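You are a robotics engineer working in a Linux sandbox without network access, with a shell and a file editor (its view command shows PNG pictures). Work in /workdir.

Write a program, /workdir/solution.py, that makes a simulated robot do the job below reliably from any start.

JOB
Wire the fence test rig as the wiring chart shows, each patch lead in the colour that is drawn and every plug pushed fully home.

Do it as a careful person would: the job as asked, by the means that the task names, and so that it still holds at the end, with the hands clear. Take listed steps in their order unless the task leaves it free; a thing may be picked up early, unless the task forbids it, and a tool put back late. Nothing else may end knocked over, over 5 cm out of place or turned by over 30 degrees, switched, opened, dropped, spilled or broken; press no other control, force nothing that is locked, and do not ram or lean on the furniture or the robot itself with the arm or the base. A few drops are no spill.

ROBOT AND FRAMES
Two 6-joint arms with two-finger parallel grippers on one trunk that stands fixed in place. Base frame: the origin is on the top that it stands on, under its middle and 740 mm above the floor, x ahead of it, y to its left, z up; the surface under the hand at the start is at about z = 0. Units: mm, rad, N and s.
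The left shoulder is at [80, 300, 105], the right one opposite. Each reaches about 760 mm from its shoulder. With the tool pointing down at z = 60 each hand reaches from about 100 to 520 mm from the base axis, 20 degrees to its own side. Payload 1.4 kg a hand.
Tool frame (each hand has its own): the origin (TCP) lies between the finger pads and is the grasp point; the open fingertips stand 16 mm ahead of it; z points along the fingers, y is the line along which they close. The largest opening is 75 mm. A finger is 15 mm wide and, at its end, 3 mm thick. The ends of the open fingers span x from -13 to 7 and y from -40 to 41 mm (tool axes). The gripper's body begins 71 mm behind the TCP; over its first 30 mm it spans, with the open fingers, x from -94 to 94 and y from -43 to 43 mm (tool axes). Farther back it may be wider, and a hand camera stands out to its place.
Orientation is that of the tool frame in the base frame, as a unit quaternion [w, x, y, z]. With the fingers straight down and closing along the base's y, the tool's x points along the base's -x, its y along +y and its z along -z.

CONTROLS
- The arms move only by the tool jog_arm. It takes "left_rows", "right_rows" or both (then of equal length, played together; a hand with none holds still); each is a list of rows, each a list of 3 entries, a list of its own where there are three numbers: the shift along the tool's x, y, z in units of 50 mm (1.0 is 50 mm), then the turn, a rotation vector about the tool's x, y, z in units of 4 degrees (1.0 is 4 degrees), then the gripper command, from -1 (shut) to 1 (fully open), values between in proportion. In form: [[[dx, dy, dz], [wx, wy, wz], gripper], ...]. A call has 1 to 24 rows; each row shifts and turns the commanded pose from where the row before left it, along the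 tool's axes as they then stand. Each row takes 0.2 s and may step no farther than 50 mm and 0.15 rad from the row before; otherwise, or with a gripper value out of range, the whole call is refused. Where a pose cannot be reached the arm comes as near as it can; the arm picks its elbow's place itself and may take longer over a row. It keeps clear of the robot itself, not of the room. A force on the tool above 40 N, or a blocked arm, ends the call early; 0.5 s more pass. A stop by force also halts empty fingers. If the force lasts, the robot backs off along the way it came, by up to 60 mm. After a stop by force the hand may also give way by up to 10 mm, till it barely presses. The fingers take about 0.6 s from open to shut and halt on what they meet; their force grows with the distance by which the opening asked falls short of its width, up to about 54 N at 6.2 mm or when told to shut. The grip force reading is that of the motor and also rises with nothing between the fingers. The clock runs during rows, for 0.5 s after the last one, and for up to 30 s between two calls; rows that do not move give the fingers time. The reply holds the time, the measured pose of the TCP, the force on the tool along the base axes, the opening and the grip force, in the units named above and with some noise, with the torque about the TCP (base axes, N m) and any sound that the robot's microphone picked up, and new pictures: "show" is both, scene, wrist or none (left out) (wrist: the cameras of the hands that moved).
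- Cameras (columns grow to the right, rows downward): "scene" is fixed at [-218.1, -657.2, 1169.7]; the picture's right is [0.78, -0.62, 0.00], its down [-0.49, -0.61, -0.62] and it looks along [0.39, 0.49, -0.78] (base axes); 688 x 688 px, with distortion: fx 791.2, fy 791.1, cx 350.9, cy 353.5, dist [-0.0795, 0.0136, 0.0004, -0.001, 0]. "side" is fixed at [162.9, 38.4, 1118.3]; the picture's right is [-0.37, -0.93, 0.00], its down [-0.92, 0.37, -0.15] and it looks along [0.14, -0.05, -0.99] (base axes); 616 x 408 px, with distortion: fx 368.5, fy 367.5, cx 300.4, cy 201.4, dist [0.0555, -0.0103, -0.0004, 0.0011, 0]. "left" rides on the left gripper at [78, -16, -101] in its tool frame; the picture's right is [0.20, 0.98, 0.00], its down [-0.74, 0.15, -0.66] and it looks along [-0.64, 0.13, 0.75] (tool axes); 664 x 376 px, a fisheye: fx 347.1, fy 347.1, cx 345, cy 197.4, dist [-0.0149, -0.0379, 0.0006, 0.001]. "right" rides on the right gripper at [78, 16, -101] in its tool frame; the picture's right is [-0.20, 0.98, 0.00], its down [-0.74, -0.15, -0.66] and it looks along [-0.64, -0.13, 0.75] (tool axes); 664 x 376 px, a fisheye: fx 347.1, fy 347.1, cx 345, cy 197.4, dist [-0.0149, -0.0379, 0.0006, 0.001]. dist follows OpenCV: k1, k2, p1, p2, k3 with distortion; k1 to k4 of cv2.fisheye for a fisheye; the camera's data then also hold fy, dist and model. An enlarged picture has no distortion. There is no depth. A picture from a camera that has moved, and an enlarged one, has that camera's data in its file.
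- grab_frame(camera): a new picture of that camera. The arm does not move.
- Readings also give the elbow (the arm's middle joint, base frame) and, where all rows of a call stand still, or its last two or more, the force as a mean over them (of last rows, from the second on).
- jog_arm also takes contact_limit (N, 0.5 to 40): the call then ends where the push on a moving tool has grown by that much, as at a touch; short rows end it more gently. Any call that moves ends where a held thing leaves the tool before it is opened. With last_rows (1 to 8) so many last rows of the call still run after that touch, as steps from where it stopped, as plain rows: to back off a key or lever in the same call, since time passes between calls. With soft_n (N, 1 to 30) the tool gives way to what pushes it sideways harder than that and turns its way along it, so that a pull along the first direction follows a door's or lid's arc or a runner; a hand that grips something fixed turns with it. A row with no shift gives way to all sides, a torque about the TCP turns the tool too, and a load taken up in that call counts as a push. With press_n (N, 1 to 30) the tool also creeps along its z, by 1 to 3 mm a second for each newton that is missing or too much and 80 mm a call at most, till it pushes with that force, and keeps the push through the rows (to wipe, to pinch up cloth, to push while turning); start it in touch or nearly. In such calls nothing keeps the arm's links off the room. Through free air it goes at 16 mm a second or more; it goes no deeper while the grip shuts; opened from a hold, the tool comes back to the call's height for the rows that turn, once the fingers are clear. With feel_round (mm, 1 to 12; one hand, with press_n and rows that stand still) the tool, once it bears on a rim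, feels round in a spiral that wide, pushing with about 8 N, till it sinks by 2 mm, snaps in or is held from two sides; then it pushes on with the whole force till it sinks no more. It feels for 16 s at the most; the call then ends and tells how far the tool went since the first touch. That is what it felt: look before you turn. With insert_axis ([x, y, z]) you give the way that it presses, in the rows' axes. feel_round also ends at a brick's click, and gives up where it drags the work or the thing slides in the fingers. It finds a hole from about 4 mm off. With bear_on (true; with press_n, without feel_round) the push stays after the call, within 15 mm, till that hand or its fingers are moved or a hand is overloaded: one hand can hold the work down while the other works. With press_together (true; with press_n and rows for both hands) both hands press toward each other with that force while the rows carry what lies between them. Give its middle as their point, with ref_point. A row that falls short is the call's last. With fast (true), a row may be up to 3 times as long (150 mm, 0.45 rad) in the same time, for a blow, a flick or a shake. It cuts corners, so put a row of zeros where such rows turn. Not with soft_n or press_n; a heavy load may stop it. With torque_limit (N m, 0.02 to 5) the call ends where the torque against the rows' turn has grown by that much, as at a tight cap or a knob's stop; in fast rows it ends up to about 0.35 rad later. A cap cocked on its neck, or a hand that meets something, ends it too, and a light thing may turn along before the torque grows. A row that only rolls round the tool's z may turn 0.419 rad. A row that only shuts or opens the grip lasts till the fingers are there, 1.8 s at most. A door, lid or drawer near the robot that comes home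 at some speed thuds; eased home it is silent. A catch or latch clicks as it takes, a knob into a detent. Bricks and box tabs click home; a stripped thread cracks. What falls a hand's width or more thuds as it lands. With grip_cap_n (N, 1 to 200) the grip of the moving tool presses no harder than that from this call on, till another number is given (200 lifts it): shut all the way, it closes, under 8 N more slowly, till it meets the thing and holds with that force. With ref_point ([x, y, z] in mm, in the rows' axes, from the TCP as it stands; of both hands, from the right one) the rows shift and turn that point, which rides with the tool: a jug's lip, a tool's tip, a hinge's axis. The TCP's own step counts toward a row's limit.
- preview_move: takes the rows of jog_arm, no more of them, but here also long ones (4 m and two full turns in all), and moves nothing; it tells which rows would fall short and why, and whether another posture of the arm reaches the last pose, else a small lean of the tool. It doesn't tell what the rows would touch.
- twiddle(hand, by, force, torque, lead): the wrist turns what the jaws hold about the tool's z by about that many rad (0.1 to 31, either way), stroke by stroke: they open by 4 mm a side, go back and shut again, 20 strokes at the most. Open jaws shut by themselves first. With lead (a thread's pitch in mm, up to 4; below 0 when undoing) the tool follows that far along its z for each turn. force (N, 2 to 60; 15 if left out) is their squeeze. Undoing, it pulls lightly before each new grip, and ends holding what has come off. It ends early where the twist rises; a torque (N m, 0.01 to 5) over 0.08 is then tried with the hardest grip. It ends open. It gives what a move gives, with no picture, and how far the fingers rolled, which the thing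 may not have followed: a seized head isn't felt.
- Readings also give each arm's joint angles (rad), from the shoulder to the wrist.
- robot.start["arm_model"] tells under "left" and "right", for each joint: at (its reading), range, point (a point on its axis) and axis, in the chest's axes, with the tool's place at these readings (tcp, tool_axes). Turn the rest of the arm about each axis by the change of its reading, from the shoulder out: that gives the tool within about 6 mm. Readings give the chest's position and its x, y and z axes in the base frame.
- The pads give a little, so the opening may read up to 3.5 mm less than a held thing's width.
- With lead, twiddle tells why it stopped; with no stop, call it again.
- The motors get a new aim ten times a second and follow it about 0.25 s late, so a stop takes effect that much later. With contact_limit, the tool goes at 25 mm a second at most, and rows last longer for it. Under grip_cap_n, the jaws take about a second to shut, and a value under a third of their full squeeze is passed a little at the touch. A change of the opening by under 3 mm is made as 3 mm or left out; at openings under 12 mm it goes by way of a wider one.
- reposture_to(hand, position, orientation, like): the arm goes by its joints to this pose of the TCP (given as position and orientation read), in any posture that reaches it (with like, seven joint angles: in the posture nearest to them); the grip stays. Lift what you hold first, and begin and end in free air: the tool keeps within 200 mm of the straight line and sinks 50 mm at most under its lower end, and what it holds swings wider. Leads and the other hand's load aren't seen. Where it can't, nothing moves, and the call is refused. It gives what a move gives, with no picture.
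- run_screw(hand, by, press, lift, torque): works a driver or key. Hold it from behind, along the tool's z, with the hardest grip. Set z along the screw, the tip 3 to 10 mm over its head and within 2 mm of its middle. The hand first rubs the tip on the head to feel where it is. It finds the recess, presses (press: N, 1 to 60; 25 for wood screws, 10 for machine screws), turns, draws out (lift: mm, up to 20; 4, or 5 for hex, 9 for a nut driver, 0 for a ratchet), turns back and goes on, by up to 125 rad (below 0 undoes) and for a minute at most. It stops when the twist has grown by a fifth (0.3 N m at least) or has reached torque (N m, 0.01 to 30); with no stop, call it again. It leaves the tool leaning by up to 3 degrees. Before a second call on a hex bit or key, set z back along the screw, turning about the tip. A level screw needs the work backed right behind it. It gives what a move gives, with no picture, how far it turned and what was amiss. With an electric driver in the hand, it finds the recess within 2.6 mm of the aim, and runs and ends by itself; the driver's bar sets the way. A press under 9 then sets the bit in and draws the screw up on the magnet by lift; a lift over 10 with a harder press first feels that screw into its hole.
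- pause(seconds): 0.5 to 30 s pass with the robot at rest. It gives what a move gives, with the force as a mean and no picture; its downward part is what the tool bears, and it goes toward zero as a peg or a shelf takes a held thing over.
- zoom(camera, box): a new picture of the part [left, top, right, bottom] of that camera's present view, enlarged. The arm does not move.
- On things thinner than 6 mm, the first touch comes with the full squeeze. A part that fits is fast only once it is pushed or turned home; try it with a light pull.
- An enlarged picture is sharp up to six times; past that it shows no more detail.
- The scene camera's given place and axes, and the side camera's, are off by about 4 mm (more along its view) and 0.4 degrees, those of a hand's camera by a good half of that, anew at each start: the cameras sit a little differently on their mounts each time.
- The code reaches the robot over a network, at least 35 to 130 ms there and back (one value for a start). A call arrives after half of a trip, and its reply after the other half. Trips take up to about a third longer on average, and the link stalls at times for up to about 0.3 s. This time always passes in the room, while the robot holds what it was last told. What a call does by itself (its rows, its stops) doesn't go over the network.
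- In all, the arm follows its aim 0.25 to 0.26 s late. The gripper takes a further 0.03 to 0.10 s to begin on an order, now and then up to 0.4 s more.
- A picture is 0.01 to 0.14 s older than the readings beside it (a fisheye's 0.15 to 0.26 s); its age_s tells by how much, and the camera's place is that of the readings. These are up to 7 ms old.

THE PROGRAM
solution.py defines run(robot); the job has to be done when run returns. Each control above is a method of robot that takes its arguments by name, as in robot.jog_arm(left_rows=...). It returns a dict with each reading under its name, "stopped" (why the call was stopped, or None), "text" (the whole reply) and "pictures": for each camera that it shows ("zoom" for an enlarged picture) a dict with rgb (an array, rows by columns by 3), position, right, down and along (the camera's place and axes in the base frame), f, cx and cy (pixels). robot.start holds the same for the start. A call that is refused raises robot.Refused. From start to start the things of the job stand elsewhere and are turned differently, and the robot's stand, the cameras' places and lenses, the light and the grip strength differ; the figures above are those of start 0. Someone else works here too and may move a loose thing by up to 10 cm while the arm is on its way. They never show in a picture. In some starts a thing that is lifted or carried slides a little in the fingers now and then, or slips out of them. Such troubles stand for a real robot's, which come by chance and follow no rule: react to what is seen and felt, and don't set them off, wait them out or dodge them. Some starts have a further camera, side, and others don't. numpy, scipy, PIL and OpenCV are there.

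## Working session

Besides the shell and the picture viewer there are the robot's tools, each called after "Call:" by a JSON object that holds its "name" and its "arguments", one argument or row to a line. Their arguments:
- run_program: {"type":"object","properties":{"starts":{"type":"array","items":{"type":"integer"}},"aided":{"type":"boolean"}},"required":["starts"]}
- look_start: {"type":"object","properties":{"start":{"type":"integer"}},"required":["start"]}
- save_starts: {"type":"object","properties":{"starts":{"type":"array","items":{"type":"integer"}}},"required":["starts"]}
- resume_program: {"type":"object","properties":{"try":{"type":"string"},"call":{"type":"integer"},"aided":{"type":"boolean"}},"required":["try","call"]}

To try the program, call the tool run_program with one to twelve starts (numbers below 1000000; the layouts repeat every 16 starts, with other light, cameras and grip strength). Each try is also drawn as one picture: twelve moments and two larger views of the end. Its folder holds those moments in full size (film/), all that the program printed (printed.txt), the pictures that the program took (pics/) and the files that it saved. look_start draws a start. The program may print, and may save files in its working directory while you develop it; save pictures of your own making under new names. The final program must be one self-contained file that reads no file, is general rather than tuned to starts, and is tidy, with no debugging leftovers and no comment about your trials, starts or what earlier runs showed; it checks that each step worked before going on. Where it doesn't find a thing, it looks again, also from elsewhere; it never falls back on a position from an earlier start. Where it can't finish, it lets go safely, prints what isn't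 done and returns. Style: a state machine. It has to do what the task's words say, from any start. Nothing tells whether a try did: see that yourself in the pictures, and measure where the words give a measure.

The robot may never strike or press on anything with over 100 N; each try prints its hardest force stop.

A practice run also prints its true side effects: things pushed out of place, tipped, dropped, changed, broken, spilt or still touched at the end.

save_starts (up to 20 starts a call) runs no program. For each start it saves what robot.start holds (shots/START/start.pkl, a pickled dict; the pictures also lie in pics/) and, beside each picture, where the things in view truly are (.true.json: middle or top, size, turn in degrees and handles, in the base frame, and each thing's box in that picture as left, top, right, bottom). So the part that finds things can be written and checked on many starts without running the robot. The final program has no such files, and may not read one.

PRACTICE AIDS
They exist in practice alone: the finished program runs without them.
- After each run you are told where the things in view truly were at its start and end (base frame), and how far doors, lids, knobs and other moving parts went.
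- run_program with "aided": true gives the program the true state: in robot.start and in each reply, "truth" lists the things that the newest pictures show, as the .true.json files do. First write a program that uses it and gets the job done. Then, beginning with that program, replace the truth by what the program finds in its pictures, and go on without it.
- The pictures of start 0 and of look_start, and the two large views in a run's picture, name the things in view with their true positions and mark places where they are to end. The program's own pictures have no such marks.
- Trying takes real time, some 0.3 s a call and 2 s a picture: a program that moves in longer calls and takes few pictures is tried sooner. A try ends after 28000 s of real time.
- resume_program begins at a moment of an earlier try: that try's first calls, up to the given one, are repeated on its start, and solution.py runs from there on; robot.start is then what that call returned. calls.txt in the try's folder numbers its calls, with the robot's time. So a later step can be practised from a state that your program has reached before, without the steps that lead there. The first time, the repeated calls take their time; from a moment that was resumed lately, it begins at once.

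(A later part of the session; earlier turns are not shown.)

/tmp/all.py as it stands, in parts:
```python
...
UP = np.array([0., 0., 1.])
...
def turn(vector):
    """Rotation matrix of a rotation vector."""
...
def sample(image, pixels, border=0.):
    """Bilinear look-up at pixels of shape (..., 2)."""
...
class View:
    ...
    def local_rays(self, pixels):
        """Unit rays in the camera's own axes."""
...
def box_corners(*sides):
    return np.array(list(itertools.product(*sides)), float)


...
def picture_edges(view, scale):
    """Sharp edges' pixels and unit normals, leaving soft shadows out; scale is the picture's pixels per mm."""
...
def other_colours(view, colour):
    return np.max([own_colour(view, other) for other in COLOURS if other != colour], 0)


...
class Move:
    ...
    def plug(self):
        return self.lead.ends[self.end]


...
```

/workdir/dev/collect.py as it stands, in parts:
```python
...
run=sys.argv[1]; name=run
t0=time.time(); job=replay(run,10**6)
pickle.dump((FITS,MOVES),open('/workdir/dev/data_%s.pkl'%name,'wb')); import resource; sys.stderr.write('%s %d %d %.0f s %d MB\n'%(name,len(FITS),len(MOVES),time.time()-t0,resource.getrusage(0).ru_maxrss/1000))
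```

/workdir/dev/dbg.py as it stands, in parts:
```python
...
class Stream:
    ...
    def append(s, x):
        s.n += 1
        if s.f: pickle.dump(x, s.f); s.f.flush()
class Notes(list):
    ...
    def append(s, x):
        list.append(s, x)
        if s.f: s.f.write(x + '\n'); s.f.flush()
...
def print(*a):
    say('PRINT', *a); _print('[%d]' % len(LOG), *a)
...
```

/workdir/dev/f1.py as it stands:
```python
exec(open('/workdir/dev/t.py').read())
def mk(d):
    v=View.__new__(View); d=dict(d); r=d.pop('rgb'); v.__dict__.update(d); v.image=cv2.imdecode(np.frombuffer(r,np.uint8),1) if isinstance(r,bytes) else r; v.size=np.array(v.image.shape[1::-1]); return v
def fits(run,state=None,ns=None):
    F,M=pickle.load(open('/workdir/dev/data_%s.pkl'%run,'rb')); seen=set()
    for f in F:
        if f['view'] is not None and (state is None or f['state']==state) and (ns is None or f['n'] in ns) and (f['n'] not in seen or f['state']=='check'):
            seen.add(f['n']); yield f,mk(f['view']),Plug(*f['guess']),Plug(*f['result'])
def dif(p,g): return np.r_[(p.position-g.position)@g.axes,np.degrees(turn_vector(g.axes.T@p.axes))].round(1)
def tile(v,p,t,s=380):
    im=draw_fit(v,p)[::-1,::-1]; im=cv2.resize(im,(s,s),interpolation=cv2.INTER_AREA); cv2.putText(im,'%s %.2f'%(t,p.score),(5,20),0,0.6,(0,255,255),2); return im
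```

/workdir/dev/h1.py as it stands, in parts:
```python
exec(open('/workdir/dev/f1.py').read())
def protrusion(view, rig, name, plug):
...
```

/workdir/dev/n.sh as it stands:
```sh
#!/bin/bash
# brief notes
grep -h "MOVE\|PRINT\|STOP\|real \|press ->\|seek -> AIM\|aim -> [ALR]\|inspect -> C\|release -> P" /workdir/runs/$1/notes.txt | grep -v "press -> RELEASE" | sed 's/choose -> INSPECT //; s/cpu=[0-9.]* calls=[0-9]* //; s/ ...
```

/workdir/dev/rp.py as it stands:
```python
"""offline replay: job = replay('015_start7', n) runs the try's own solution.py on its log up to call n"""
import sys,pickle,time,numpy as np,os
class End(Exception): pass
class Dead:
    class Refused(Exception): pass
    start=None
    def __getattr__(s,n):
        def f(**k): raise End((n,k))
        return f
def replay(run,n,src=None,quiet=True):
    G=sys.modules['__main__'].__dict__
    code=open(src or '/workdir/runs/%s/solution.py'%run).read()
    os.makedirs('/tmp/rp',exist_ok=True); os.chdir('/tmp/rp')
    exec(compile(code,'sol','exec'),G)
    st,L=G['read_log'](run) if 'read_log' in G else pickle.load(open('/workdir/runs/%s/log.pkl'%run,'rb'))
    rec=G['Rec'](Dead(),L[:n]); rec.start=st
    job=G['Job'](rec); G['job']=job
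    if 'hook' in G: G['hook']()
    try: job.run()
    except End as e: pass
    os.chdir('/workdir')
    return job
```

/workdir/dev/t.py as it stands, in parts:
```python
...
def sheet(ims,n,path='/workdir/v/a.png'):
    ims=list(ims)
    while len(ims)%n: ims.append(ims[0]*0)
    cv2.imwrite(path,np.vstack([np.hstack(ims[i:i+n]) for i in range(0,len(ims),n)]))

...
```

View /workdir/v/a.jpg

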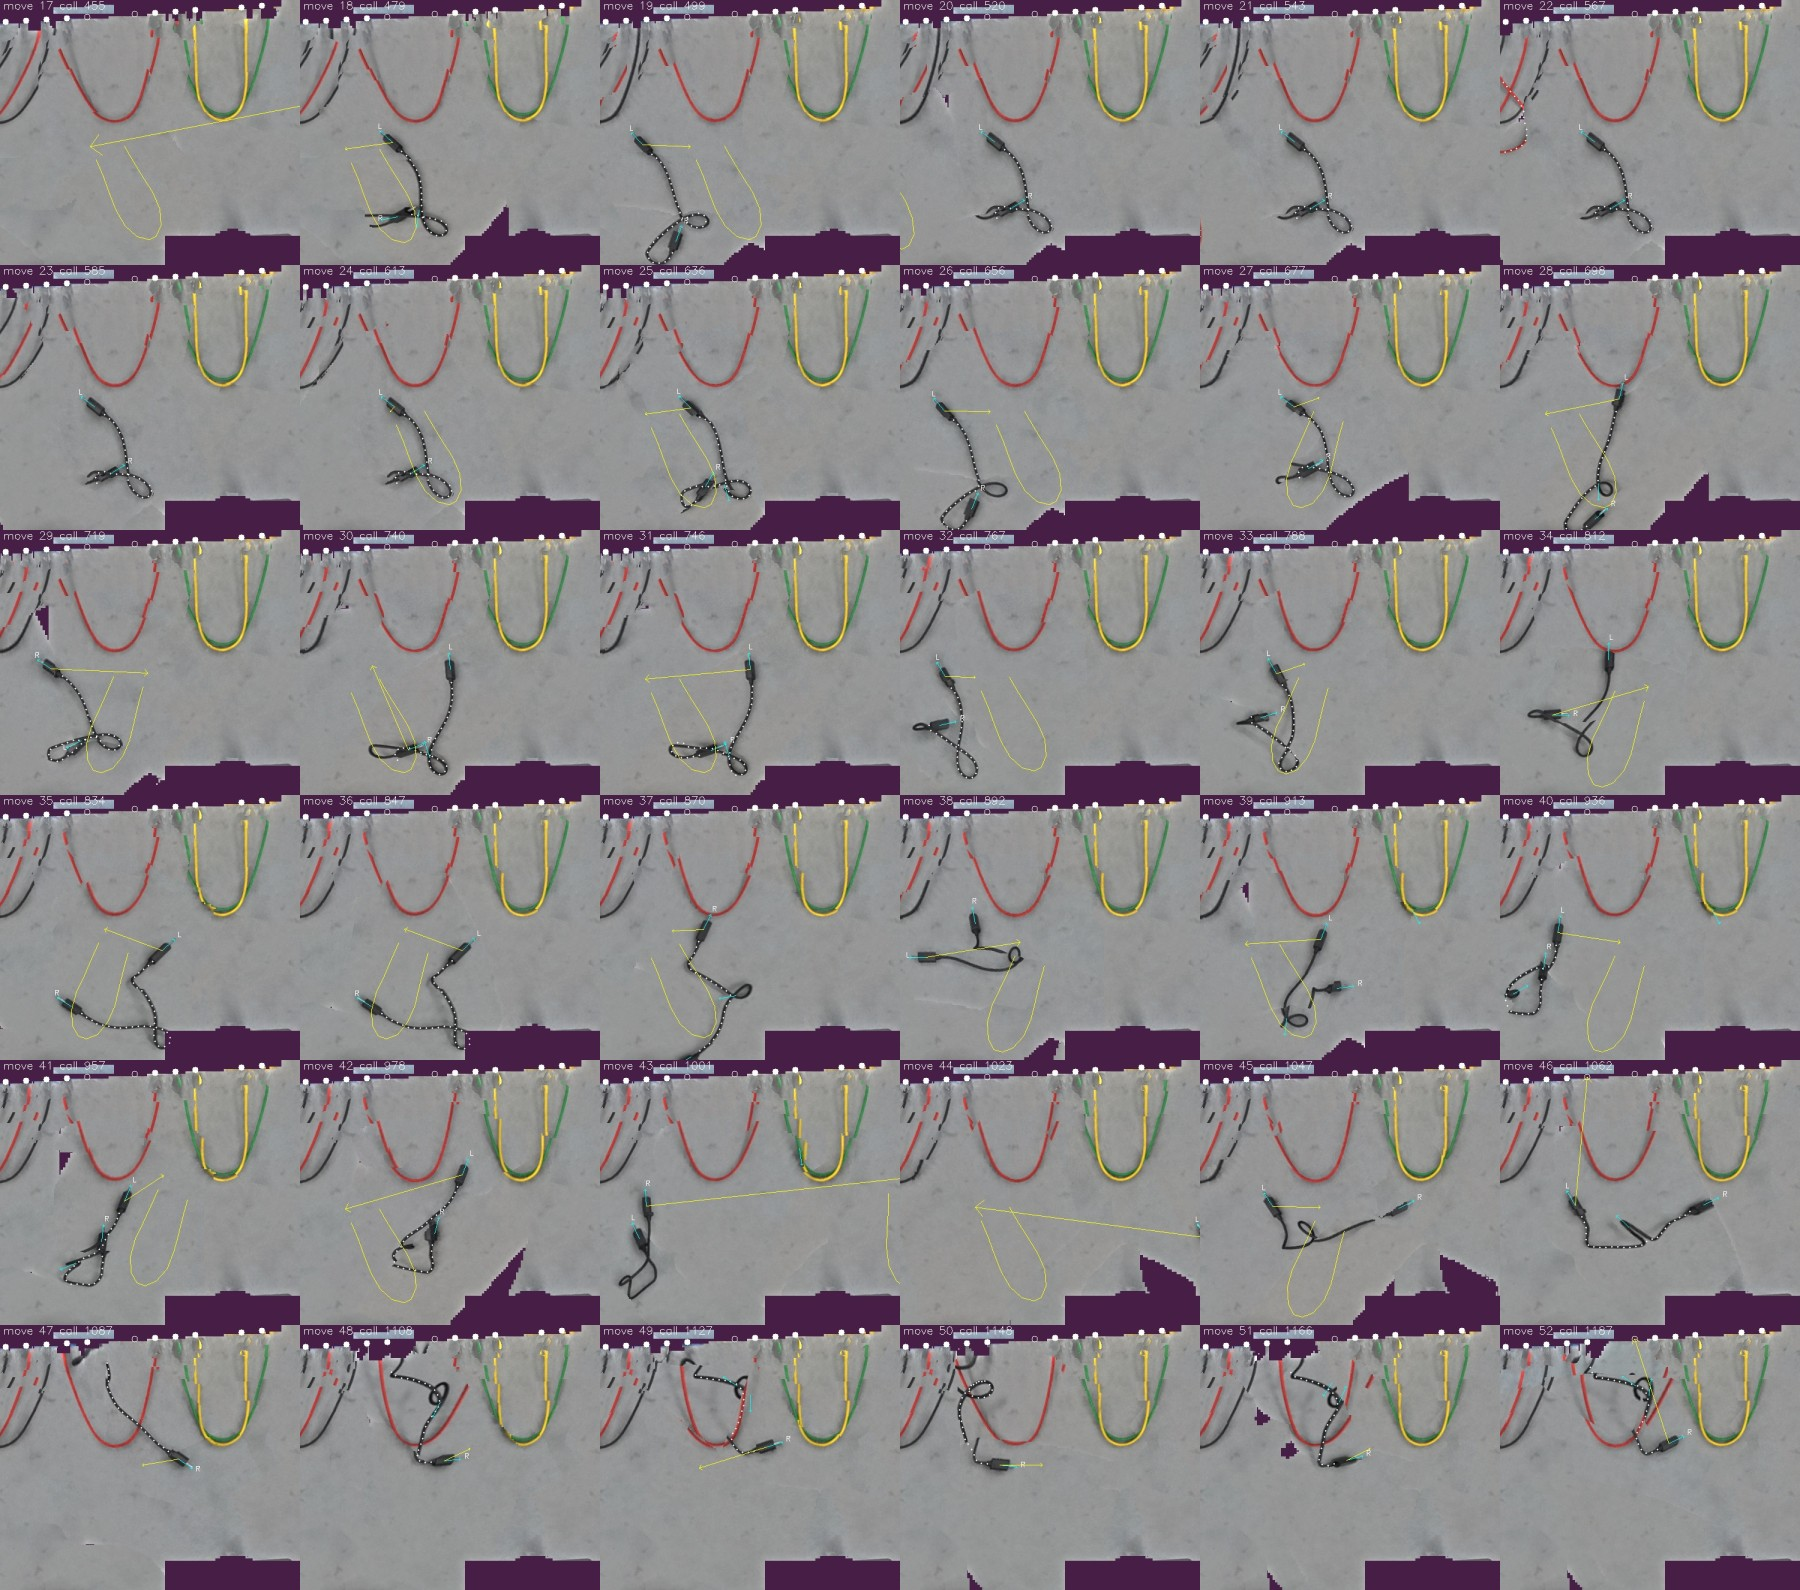

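View /workdir/v/c.jpg

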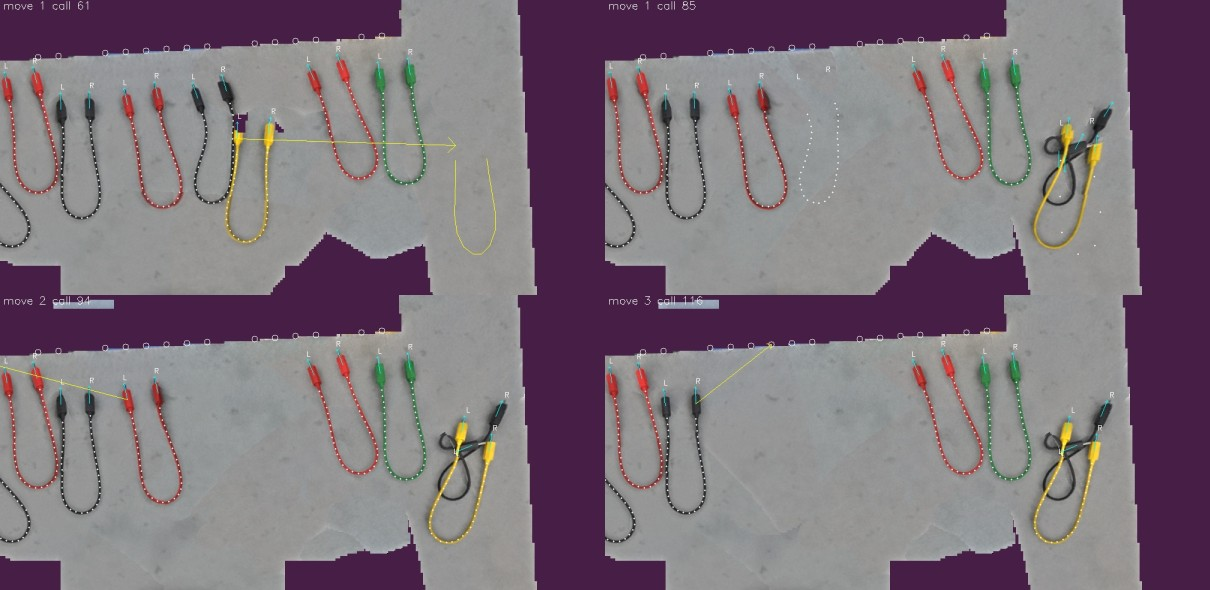

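```bash
cd /workdir; awk -F'[][]' '$2>60 && $2<80' runs/028_start65/notes.txt | cut -c1-160; awk -F'[][]' '$2>1262' runs/028_start65/notes.txt | grep "OUT -\|reseat\|grip\|push\|heard\|STOP" | cut -c1-140; python - <<'E'
import cv2,glob,numpy as np
R='/workdir/runs/028_start65/'
fs=[glob.glob(R+'pics/*%d_zoom*.png'%n) for n in (65,)]
all_=sorted(glob.glob(R+'pics/*zoom*.png'),key=lambda f:int(f.split('/')[-1].split('_')[0]))
print([f.split('/')[-1] for f in all_[:2]+all_[-14:]])
ims=[cv2.resize(cv2.imread(f)[::-1,::-1],(440,440),interpolation=cv2.INTER_AREA) for f in all_[:1]+[all_[k] for k in (-14,-13,-10,-9,-4,-3,-1)]]
cv2.imwrite('/workdir/v/b.jpg',np.vstack([np.hstack(ims[:4]),np.hstack(ims[4:])]))
E
```

```text
[61] survey -> CHOOSE t=127 cpu=6.6 calls=19 
[61] choose -> INSPECT t=127 cpu=9.1 calls=0 MOVE 1: right yellow end 0 u=432 hd=-1 -> None RELAY u=795 d=190 hd=4 tilt 0.7 False
[65]   settle err [-1.3 -0.4  1.2] fric [ 4.2 10.3  8.4  8.3  6.9  6.1]
[66]   fit 0.90 yellow [ 324.3 -106.8   10.2] moved [ 5.2 -0.1  3.3] [-2.5  0.5 -3.3] in hand [ 17.4   0.2 -34.7]
[66] inspect -> GRASP t=150 cpu=0.9 calls=5 
[67]   slide err [ 0.4 -1.7 -0.1] [-0.3  0.6 -0. ] tipz 21.8
[68]   slide err [-0.8 -1.1  0.8] [-0.2  0.3 -0.2] tipz 3.7
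[69]   grip 0.0 13.5 58.6
[70]   slide err [ 0.7 -1.7  0.3] [-0.1  0.3 -0. ] tipz 5.2
[70] grasp -> RELAY t=157 cpu=0.0 calls=4 
[75]   slide err [11.6 -5.9 11.6] [-1.7 -3.4  0.8] tipz 14.9
[76]   grip 40.0 40.6 0.1
[77]   slide err [1.2 1.  1. ] [-0.1 -0.2  0.4] tipz 39.8
[77] relay -> SURVEY t=181 cpu=0.3 calls=7 
[1265]   grip 0.0 11.6 58.1
[1265] reseat -> RELEASE t=3077 cpu=0.7 calls=6 
[1266]   grip 24.0 24.1 0.0
[1280]   proud OUT - 0.94
[1292]   grip 0.0 13.2 59.0
[1292] reseat -> PRESS t=3126 cpu=0.8 calls=6 
[1293]   push (12.0, np.float64(28.0), 4) [14.7 -1.1  1. ] None
[1294] STOP stopped in row 10 (right hand): the arm was blocked; the commanded pose is now the measured one []
[1294]   push (12.0, np.float64(32.0), 4) [14.1 -2.   2.3] None
[1295]   push (5.0, 0.0, 2) [11.6 -0.2  4.8] None
[1296]   push (15.0, 0.0, 5) [13.9 -2.5  3.6] None
[1297]   grip 24.0 24.1 0.0
[1311]   proud OUT - 1.17
[1317] reseat -> RESEAT t=3172 cpu=0.0 calls=0 
[1317] reseat -> CHOOSE t=3172 cpu=0.0 calls=0 
[1318] PRINT Not fully wired: OUT - to ENERGISER - (black)
['084_zoom.png', '123_zoom.png', '1352_zoom.png', '1354_zoom.png', '1356_zoom.png', '1358_zoom.png', '1362_zoom.png', '1370_zoom.png', '1374_zoom.png', '1376_zoom.png', '1378_zoom.png', '1380_zoom.png', '1383_zoom.png', '1385_zoom.png', '1387_zoom.png', '1389_zoom.png']
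```

View /workdir/v/b.jpg

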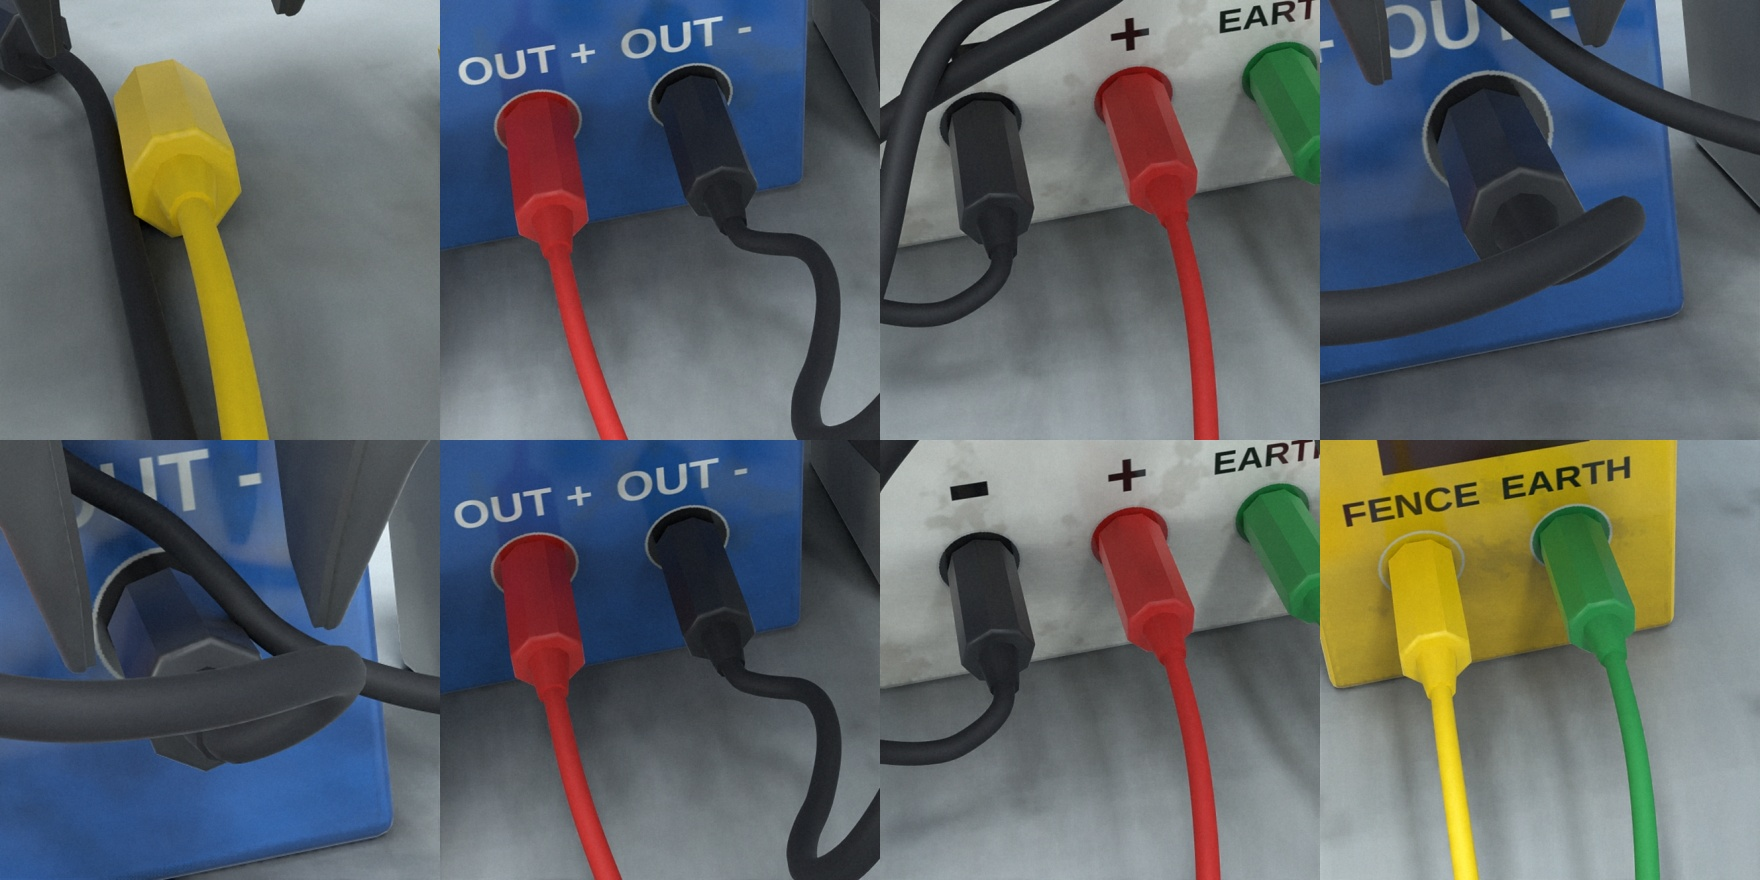

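```bash
cd /workdir; bash dev/n.sh 028_start61 | cut -c1-110; awk -F'[][]' '$2>770' runs/028_start61/notes.txt | grep "proud.* [1-9]\.\|proud.* 0\.[4-9]\|reseat\|grip\|push\|heard\|STOP\|check" | cut -c1-140; grep -n "OUT - $" -A32 runs/028_start65/notes.txt | grep "push\|heard\|fit\|grip\|ring" | cut -c1-150
```

```text
[56] t=118 MOVE 1: left red end 0 u=243 hd=-8 -> None RELAY u=-165 d=-70 hd=-1 tilt 0.7 False
[79] t=183 MOVE 2: right red end 0 u=120 hd=-9 -> None RELAY u=795 d=-110 hd=-1 tilt 0.7 False
[105] t=262 MOVE 3: left black end 0 u=140 hd=-22 -> BATTERY - 
[129] t=314 MOVE 4: right black end 1 u=207 hd=-17 -> BAT - 
[153] t=374 MOVE 5: right yellow end 0 u=449 hd=8 -> None RELAY u=135 d=274 hd=76 tilt 0.7 False
[183] t=449 MOVE 6: left black end 0 u=349 hd=3 -> None RELAY u=408 d=100 hd=-24 tilt 0.7 False
[205] t=508 MOVE 7: right black end 0 u=412 hd=-33 -> OUT - 
[228] t=553 MOVE 8: right black end 1 u=480 hd=-43 -> ENERGISER - 
[252] choose -> TUG t=608 MOVE 9: right red end 0 u=486 hd=135 -> None TUG u=607 d=191 hd=123 tilt 0.0 True
[268] t=648 MOVE 10: right red end 1 u=459 hd=126 -> None RELAY u=365 d=154 hd=-78 tilt 0.0 True
[289] t=704 MOVE 11: right green end 0 u=698 hd=6 -> ENERGISER EARTH 
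[315] t=761 MOVE 12: right green end 1 u=738 hd=-54 -> METER EARTH 
[338] t=809 MOVE 13: right yellow end 0 u=128 hd=71 -> None RELAY u=713 d=144 hd=22 tilt 0.7 False
[363] t=884 MOVE 14: right yellow end 0 u=715 hd=11 -> ENERGISER FENCE 
[386] t=933 MOVE 15: right yellow end 1 u=774 hd=-67 -> METER FENCE 
[409] t=986 MOVE 16: left red end 1 u=364 hd=-67 -> None RELAY u=123 d=148 hd=22 tilt 0.7 False
[435] t=1057 MOVE 17: left red end 1 u=124 hd=34 -> None RELAY u=98 d=100 hd=22 tilt 0.7 False
[457] t=1120 MOVE 18: left red end 1 u=105 hd=48 -> BAT + 
[482] t=1170 MOVE 19: left red end 0 u=18 hd=59 -> BATTERY + 
[505] t=1218 MOVE 20: right black end 1 u=-21 hd=31 -> None RELAY u=70 d=110 hd=-1 tilt 0.7 False
[528] t=1280 MOVE 21: left black end 0 u=35 hd=-0 -> SOLAR - 
[551] t=1327 MOVE 22: left black end 1 u=99 hd=-14 -> PV - 
[561] aim -> LAY_DOWN t=1345 tip [-60.8 152.2 -27.2]
[569] t=1361 MOVE 23: left black end 1 u=114 hd=-63 -> PV - 
[595] t=1418 MOVE 24: left red end 0 u=-162 hd=-6 -> None RELAY u=-14 d=110 hd=-1 tilt 0.3 False
[616] t=1469 MOVE 25: left red end 1 u=37 hd=-14 -> PV + 
[641] t=1518 MOVE 26: left red end 0 u=-5 hd=65 -> SOLAR + 
[667] t=1575 MOVE 27: right red end 0 u=794 hd=-12 -> None RELAY u=333 d=148 hd=-24 tilt 0.7 False
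[692] t=1639 MOVE 28: right red end 1 u=388 hd=-22 -> ENERGISER + 
[717] t=1694 MOVE 29: right red end 0 u=328 hd=58 -> OUT + 
[763] STOP stopped in row 11 (right hand): the arm was blocked []
[795] STOP stopped in row 11 (right hand): the arm was blocked []
[827] STOP stopped in row 11 (right hand): the arm was blocked []
[851] PRINT The rig is wired as the chart shows.
[851] real 2783 s, cpu 306 s, 372 MB
[786]   proud METER FENCE 1.86
[786] check -> RESEAT t=1821 cpu=6.3 calls=18 
[792]   grip 0.0 13.4 50.8
[792] reseat -> PRESS t=1832 cpu=0.5 calls=6 
[793]   push (12.0, np.float64(28.0), 4) [14.9  0.3  0.2] None
[794]   push (12.0, np.float64(32.0), 4) [15.  -0.1  0.3] None
[795] STOP stopped in row 11 (right hand): the arm was blocked; the commanded pose is now the measured one []
[795]   push (12.0, np.float64(36.0), 4) [14.3  1.1  0.3] None
[796]   push (5.0, 0.0, 2) [12.7 -1.5  1.8] None
[797]   push (15.0, 0.0, 5) [14.5  1.3  0.3] None
[798]   grip 24.0 24.3 0.1
[818]   proud METER FENCE 1.49
[818] check -> RESEAT t=1879 cpu=6.6 calls=18 
[824]   grip 0.0 13.3 50.9
[824] reseat -> PRESS t=1890 cpu=0.5 calls=6 
[825]   push (12.0, np.float64(28.0), 4) [14.7  1.3  0.7] None
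[826]   push (12.0, np.float64(32.0), 4) [14.8  1.4  0.7] None
[827] STOP stopped in row 11 (right hand): the arm was blocked; the commanded pose is now the measured one []
[827]   push (12.0, np.float64(36.0), 4) [14.2  1.9  1.1] None
[828]   push (5.0, 0.0, 2) [12.4 -0.8  3. ] None
[829]   push (15.0, 0.0, 5) [14.   2.2  1.6] None
[830]   grip 24.0 24.3 0.0
[850] check -> RESEAT t=1936 cpu=6.2 calls=18 
[850] reseat -> CHOOSE t=1936 cpu=0.0 calls=0 
775-[1066]   fit 0.54 black [257.6 -33.9   8.3] moved [1.3 2.7 1.4] [-5.9 -1.6  1.5] in hand [ 12.1   3.5 -34.5]
777-[1066]   fit 0.86 black [251.6 -36.9  13.2] moved [-5.4  3.1  6.3] [16.9 -6.3  1.7] in hand [  5.4   3.9 -29.6]
781-[1069]   grip 0.0 13.2 58.8
785-[1074]   fit 0.91 black [436.4 -59.1  37.4] moved [ 2.3 -0.2  0.4] [16.9  0.3  0.8] in hand [ 12.   -0.2 -14.5]
786-[1074]   ring [-0.1  1.   0.9]
788-[1077]   push (10.0, 10.0, 2) [13.4 -1.1  0.8] [-13.14, -2.82, -0.83]
790-[1078] heard snap
791-[1078]   push (12.0, np.float64(26.0), 4) [16.2 -0.8  0. ] None
793-[1079]   grip 24.0 24.1 0.1
794-[1080]   fit 0.90 black [460.1 -57.5  36. ] moved [ 0.1 -0.2  0.1] [ 0.4 -0.2  0.1] in hand [ 12.2  -0.8 -14.5]
800-[1093]   fit 0.89 black [ 275.7 -210.9   10.4] moved [ 2.  -0.3  3.5] [-18.3  -1.7   0.8] in hand [ 14.6   1.4 -33. ]
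804-[1096]   grip 0.0 13.5 59.1
```

```bash
cd /workdir; grep -n "proud METER\|proud ENERGISER EARTH" -B1 runs/028_start61/notes.txt | grep -A1 "yellow" | cut -c1-150; grep "METER FENCE $" -A30 runs/028_start61/notes.txt | grep "push\|heard\|fit\|grip\|ring" | cut -c1-150;  python - <<'E'
import cv2,glob,numpy as np
R='/workdir/runs/028_start61/'
ims=[cv2.resize(cv2.imread(f),(440,440),interpolation=cv2.INTER_AREA) for f in sorted(glob.glob(R+'fit_*.jpg')) if int(f[-8:-4]) in (754,755,758,759,766,767,786,790,818,822,850)]
print(len(ims)); ims=ims[:8]
while len(ims)<8: ims.append(ims[0]*0)
cv2.imwrite('/workdir/v/b.jpg',np.vstack([np.hstack(ims[:4]),np.hstack(ims[4:])]))
E
```

```text
598-[754]   fit 0.81 yellow [ 397.2 -441.9   35.2] moved [-0.1  0.1  0.2] [0.8 0.6 0.2] in hand [ 69.2  17.4 -55.6]
599:[754]   proud METER FENCE 0.70
--
648-[786]   fit 0.80 yellow [ 396.1 -442.1   35.2] moved [-1.2 -0.1  0.2] [1.7 0.9 0.1] in hand [ 70.4  17.9 -51.7]
649:[786]   proud METER FENCE 1.86
--
698-[818]   fit 0.80 yellow [ 395.9 -442.1   35.3] moved [-1.4 -0.1  0.3] [ 1.3  0.7 -0.3] in hand [ 71.4  15.  -53.8]
699:[818]   proud METER FENCE 1.49
--
748-[850]   fit 0.79 yellow [ 398.1 -441.7   35.3] moved [0.8 0.3 0.3] [2.3 0.  0.4] in hand [ 72.2  18.4 -52.3]
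749:[850]   proud METER FENCE 0.33
[390]   fit 0.63 yellow [ 289.8 -562.8    5.3] moved [-0.5  3.1 -1.6] [-1.7  0.6  6. ] in hand [ 12.2   2.8 -38. ]
[390]   fit 0.85 yellow [ 287.6 -552.5   10.5] moved [-10.8   5.    3.6] [ 2.9 -0.1  7.2] in hand [  1.9   4.7 -32.8]
[393]   grip 0.0 13.3 51.1
[398]   fit 0.86 yellow [ 373.7 -441.3   35.7] moved [ 1.8 -0.2  0.3] [2.8 0.3 0.3] in hand [ 13.2  -0.2 -10.6]
[398]   ring [0.  1.  0.4]
[401]   push (10.0, 10.0, 2) [13.9  1.3  1. ] [-10.04, 1.47, -1.57]
[402] heard snap
[402]   push (12.0, np.float64(26.0), 4) [17.3 -0.1 -0.3] None
[403]   grip 24.0 24.3 0.0
[404]   fit 0.88 yellow [ 398.9 -441.8   35.1] moved [-0.7 -0.6  0.3] [-0.3 -0.1  0.1] in hand [14.4 -1.3 -9.1]
[415]   fit 0.42 red [ 259.6 -152.6    6.7] moved [-1.7 -1.2 -0.2] [-5.5  1.2 -2.9] in hand [  9.2  -1.1 -37.9]
[415]   fit 0.78 red [ 259.  -155.1   14.6] moved [ 0.4 -2.8  7.7] [25.4 18.   5.8] in hand [ 11.3  -2.6 -30. ]
8
```

View /workdir/v/b.jpg

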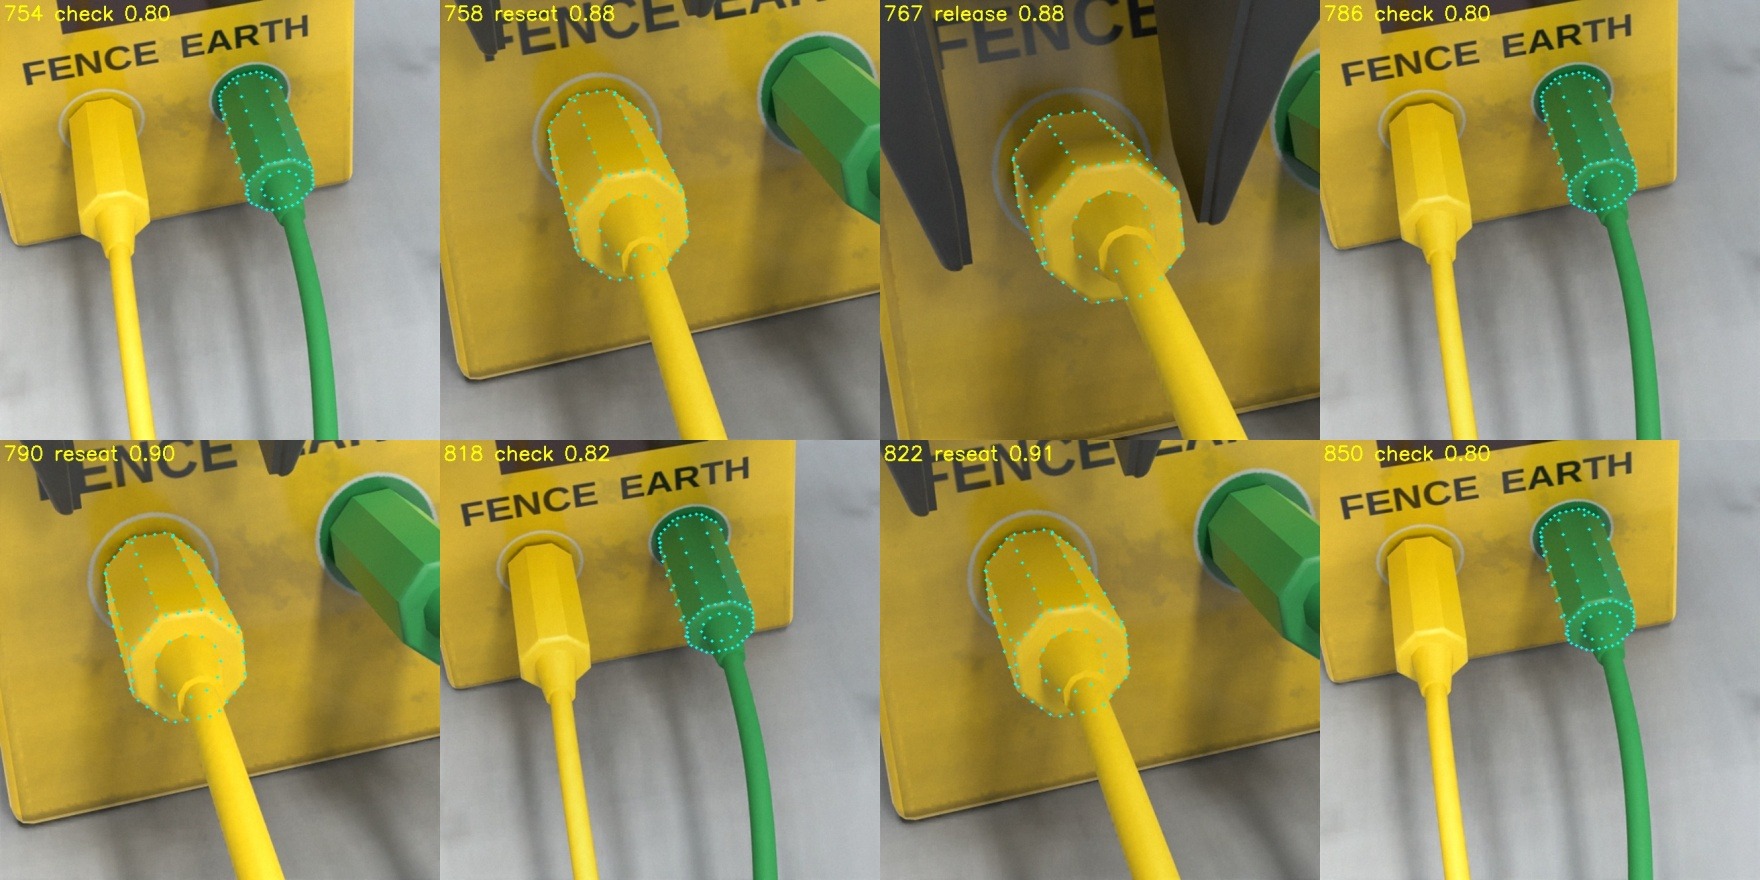

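```bash
cd /workdir; export OMP_NUM_THREADS=1; sed 's/job=replay(run,10\*\*6)/job=replay(run,int(sys.argv[2]))/' dev/collect.py > dev/collect2.py; python dev/collect2.py 028_start65 70 2>&1 | tail -1; cat > /tmp/p2.py <<'E'
exec(open('/workdir/dev/f1.py').read())
def flank(view, plug):
    places = box_corners(np.arange(-14, 9, 1), (-12, -11, -10, -9, 9, 10, 11, 12), (-4.,))
    pixels = view.pixels(plug.position + places @ turn(UP * plug.heading).T)
    o=(sample(other_colours(view, plug.colour), pixels) > 0.9).reshape(-1,2,4)
    return o.mean(0).max()
rows=[]
for fn in sorted(glob.glob('/workdir/dev/data_0*.pkl')):
    run=fn.split('data_')[1][:-4]
    for f,v,g,p in fits(run,'inspect'):
        if p.score>0.66: 
            x=flank(v,p); rows.append((x,run,f['n'],tile(v,p,'%s %d f%.2f'%(run[2:].replace('_start','/'),f['n'],x),300) if x>0.2 else None))
rows.sort(key=lambda r:-r[0]); print(len(rows),np.round([r[0] for r in rows[:45]],2))
sheet([r[3] for r in rows[:24] if r[3] is not None],6,'/workdir/v/a.jpg')
E
python /tmp/p2.py
```

```text
028_start65 1 1 34 s 503 MB
452 [1.   1.   1.   1.   1.   1.   1.   1.   1.   1.   1.   1.   1.   1.   1.   0.96 0.96 0.96 0.96 0.91 0.91 0.91 0.91 0.91 0.91 0.91 0.91 0.91 0.91 0.91 0.91 0.91 0.91 0.87 0.87 0.87 0.87
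 0.87 0.87 0.87 0.87 0.87 0.83 0.83 0.83]
```

View /workdir/v/a.jpg

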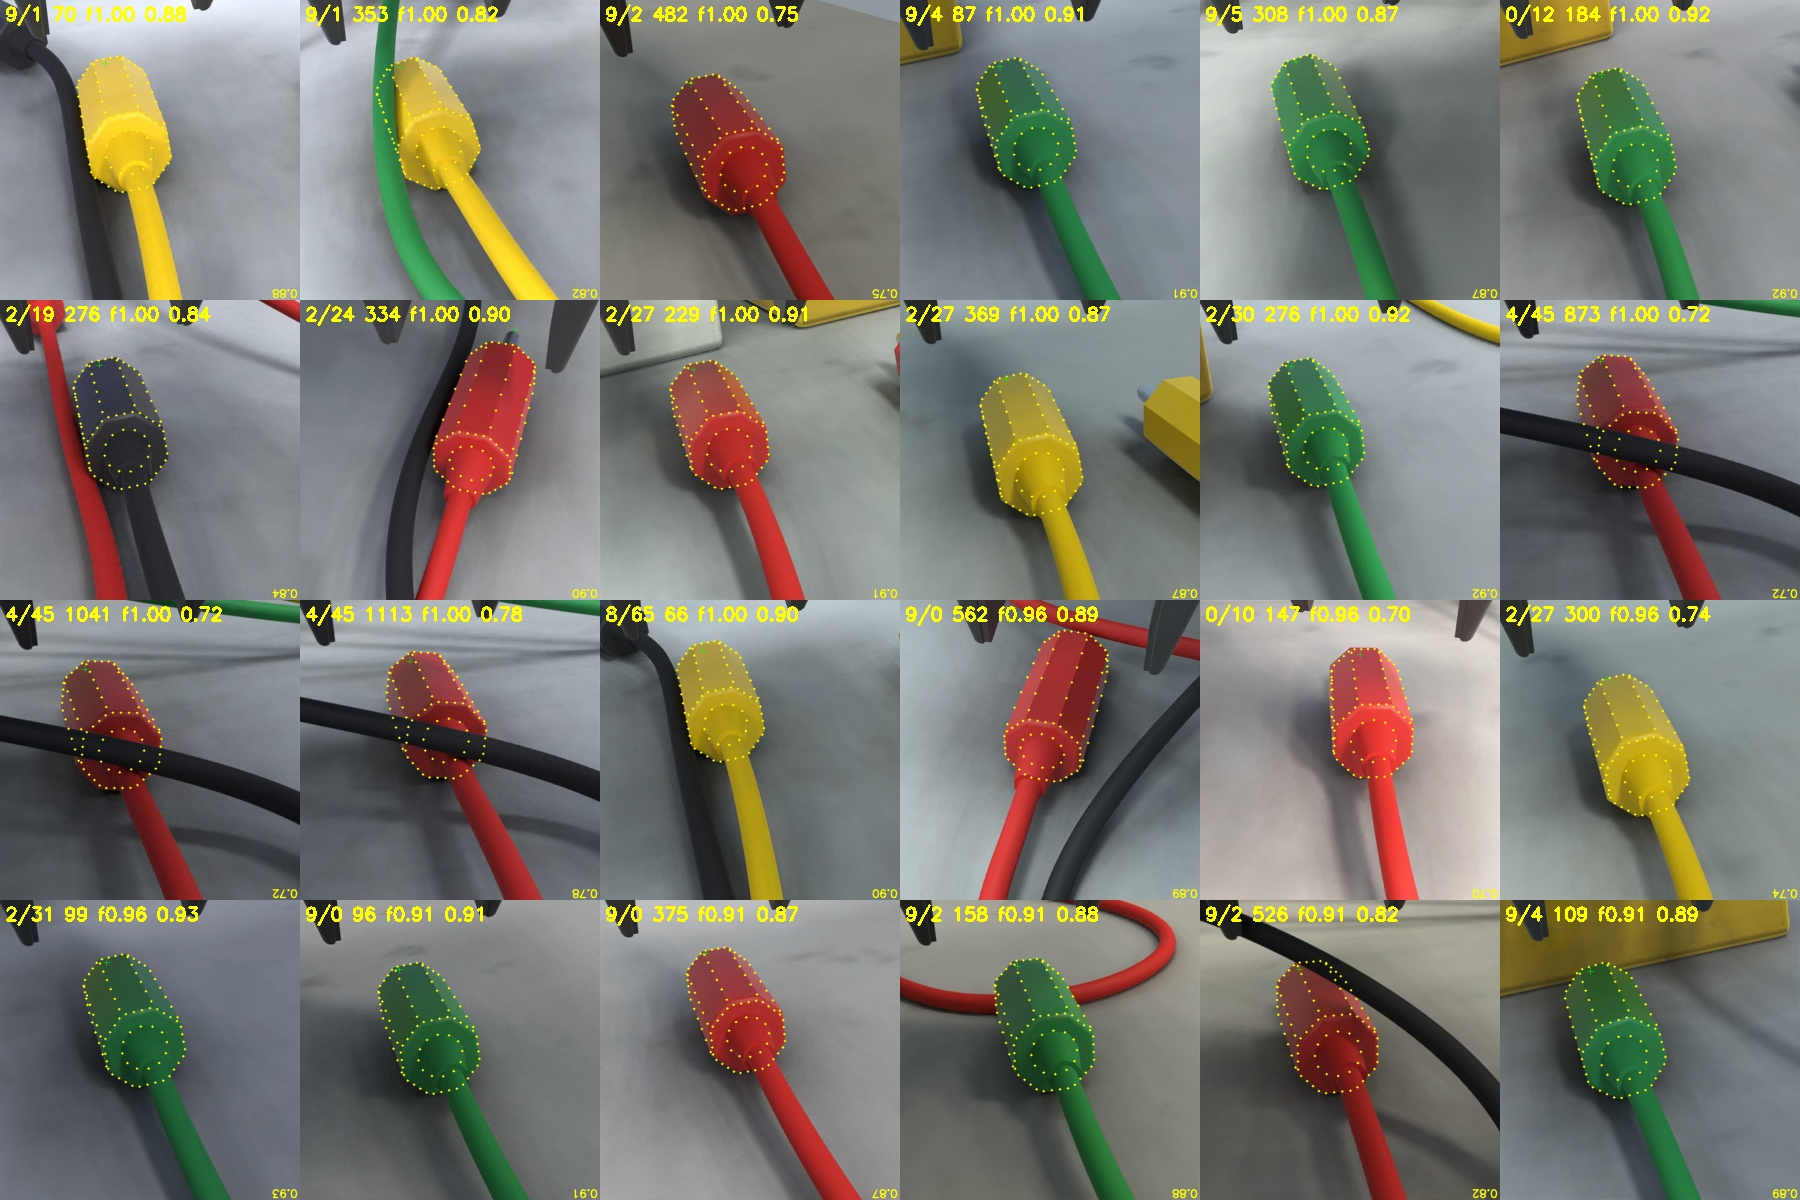

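```bash
cd /workdir; export OMP_NUM_THREADS=1; cat > /tmp/p2.py <<'E'
exec(open('/workdir/dev/f1.py').read())
def flank(view, plug):
    edges, _ = picture_edges(view, view.focal[0] / np.linalg.norm(plug.position - view.origin))
    rays = view.local_rays(edges) @ view.axes.T
    places = view.origin + rays * ((plug.position[2] - 4. - view.origin[2]) / rays[:, 2:])
    along, across, _ = ((places - plug.position) @ turn(UP * plug.heading)).T
    beside = (np.abs(along + 3.) < 10.) & (np.abs(np.abs(across) - 13.) < 2.7)
    return max(len(np.unique(np.floor(along[beside & (across * side > 0)]))) for side in (-1, 1))/20
rows=[]
for fn in sorted(glob.glob('/workdir/dev/data_0*.pkl')):
    run=fn.split('data_')[1][:-4]
    for f,v,g,p in fits(run,'inspect'):
        if p.score>0.66: 
            x=flank(v,p); rows.append((x,run,f['n'],tile(v,p,'%s %d f%.2f'%(run[2:].replace('_start','/'),f['n'],x),300) if x>0.3 else None))
rows.sort(key=lambda r:-r[0]); print(len(rows),np.round([r[0] for r in rows[:70]],2))
sheet([r[3] for r in rows[:24] if r[3] is not None],6,'/workdir/v/a.jpg')
E
python /tmp/p2.py
```

```text
452 [1.   1.   1.   1.   1.   1.   1.   1.   1.   1.   1.   1.   1.   1.   1.   1.   1.   1.   0.95 0.95 0.95 0.95 0.95 0.95 0.95 0.95 0.95 0.95 0.95 0.95 0.95 0.95 0.95 0.95 0.95 0.95 0.9
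 0.9  0.9  0.9  0.9  0.9  0.9  0.9  0.9  0.9  0.9  0.9  0.9  0.9  0.9  0.9  0.9  0.9  0.85 0.85 0.85 0.85 0.85 0.85 0.85 0.85 0.85 0.85 0.85 0.8  0.8  0.8  0.8  0.8 ]
```

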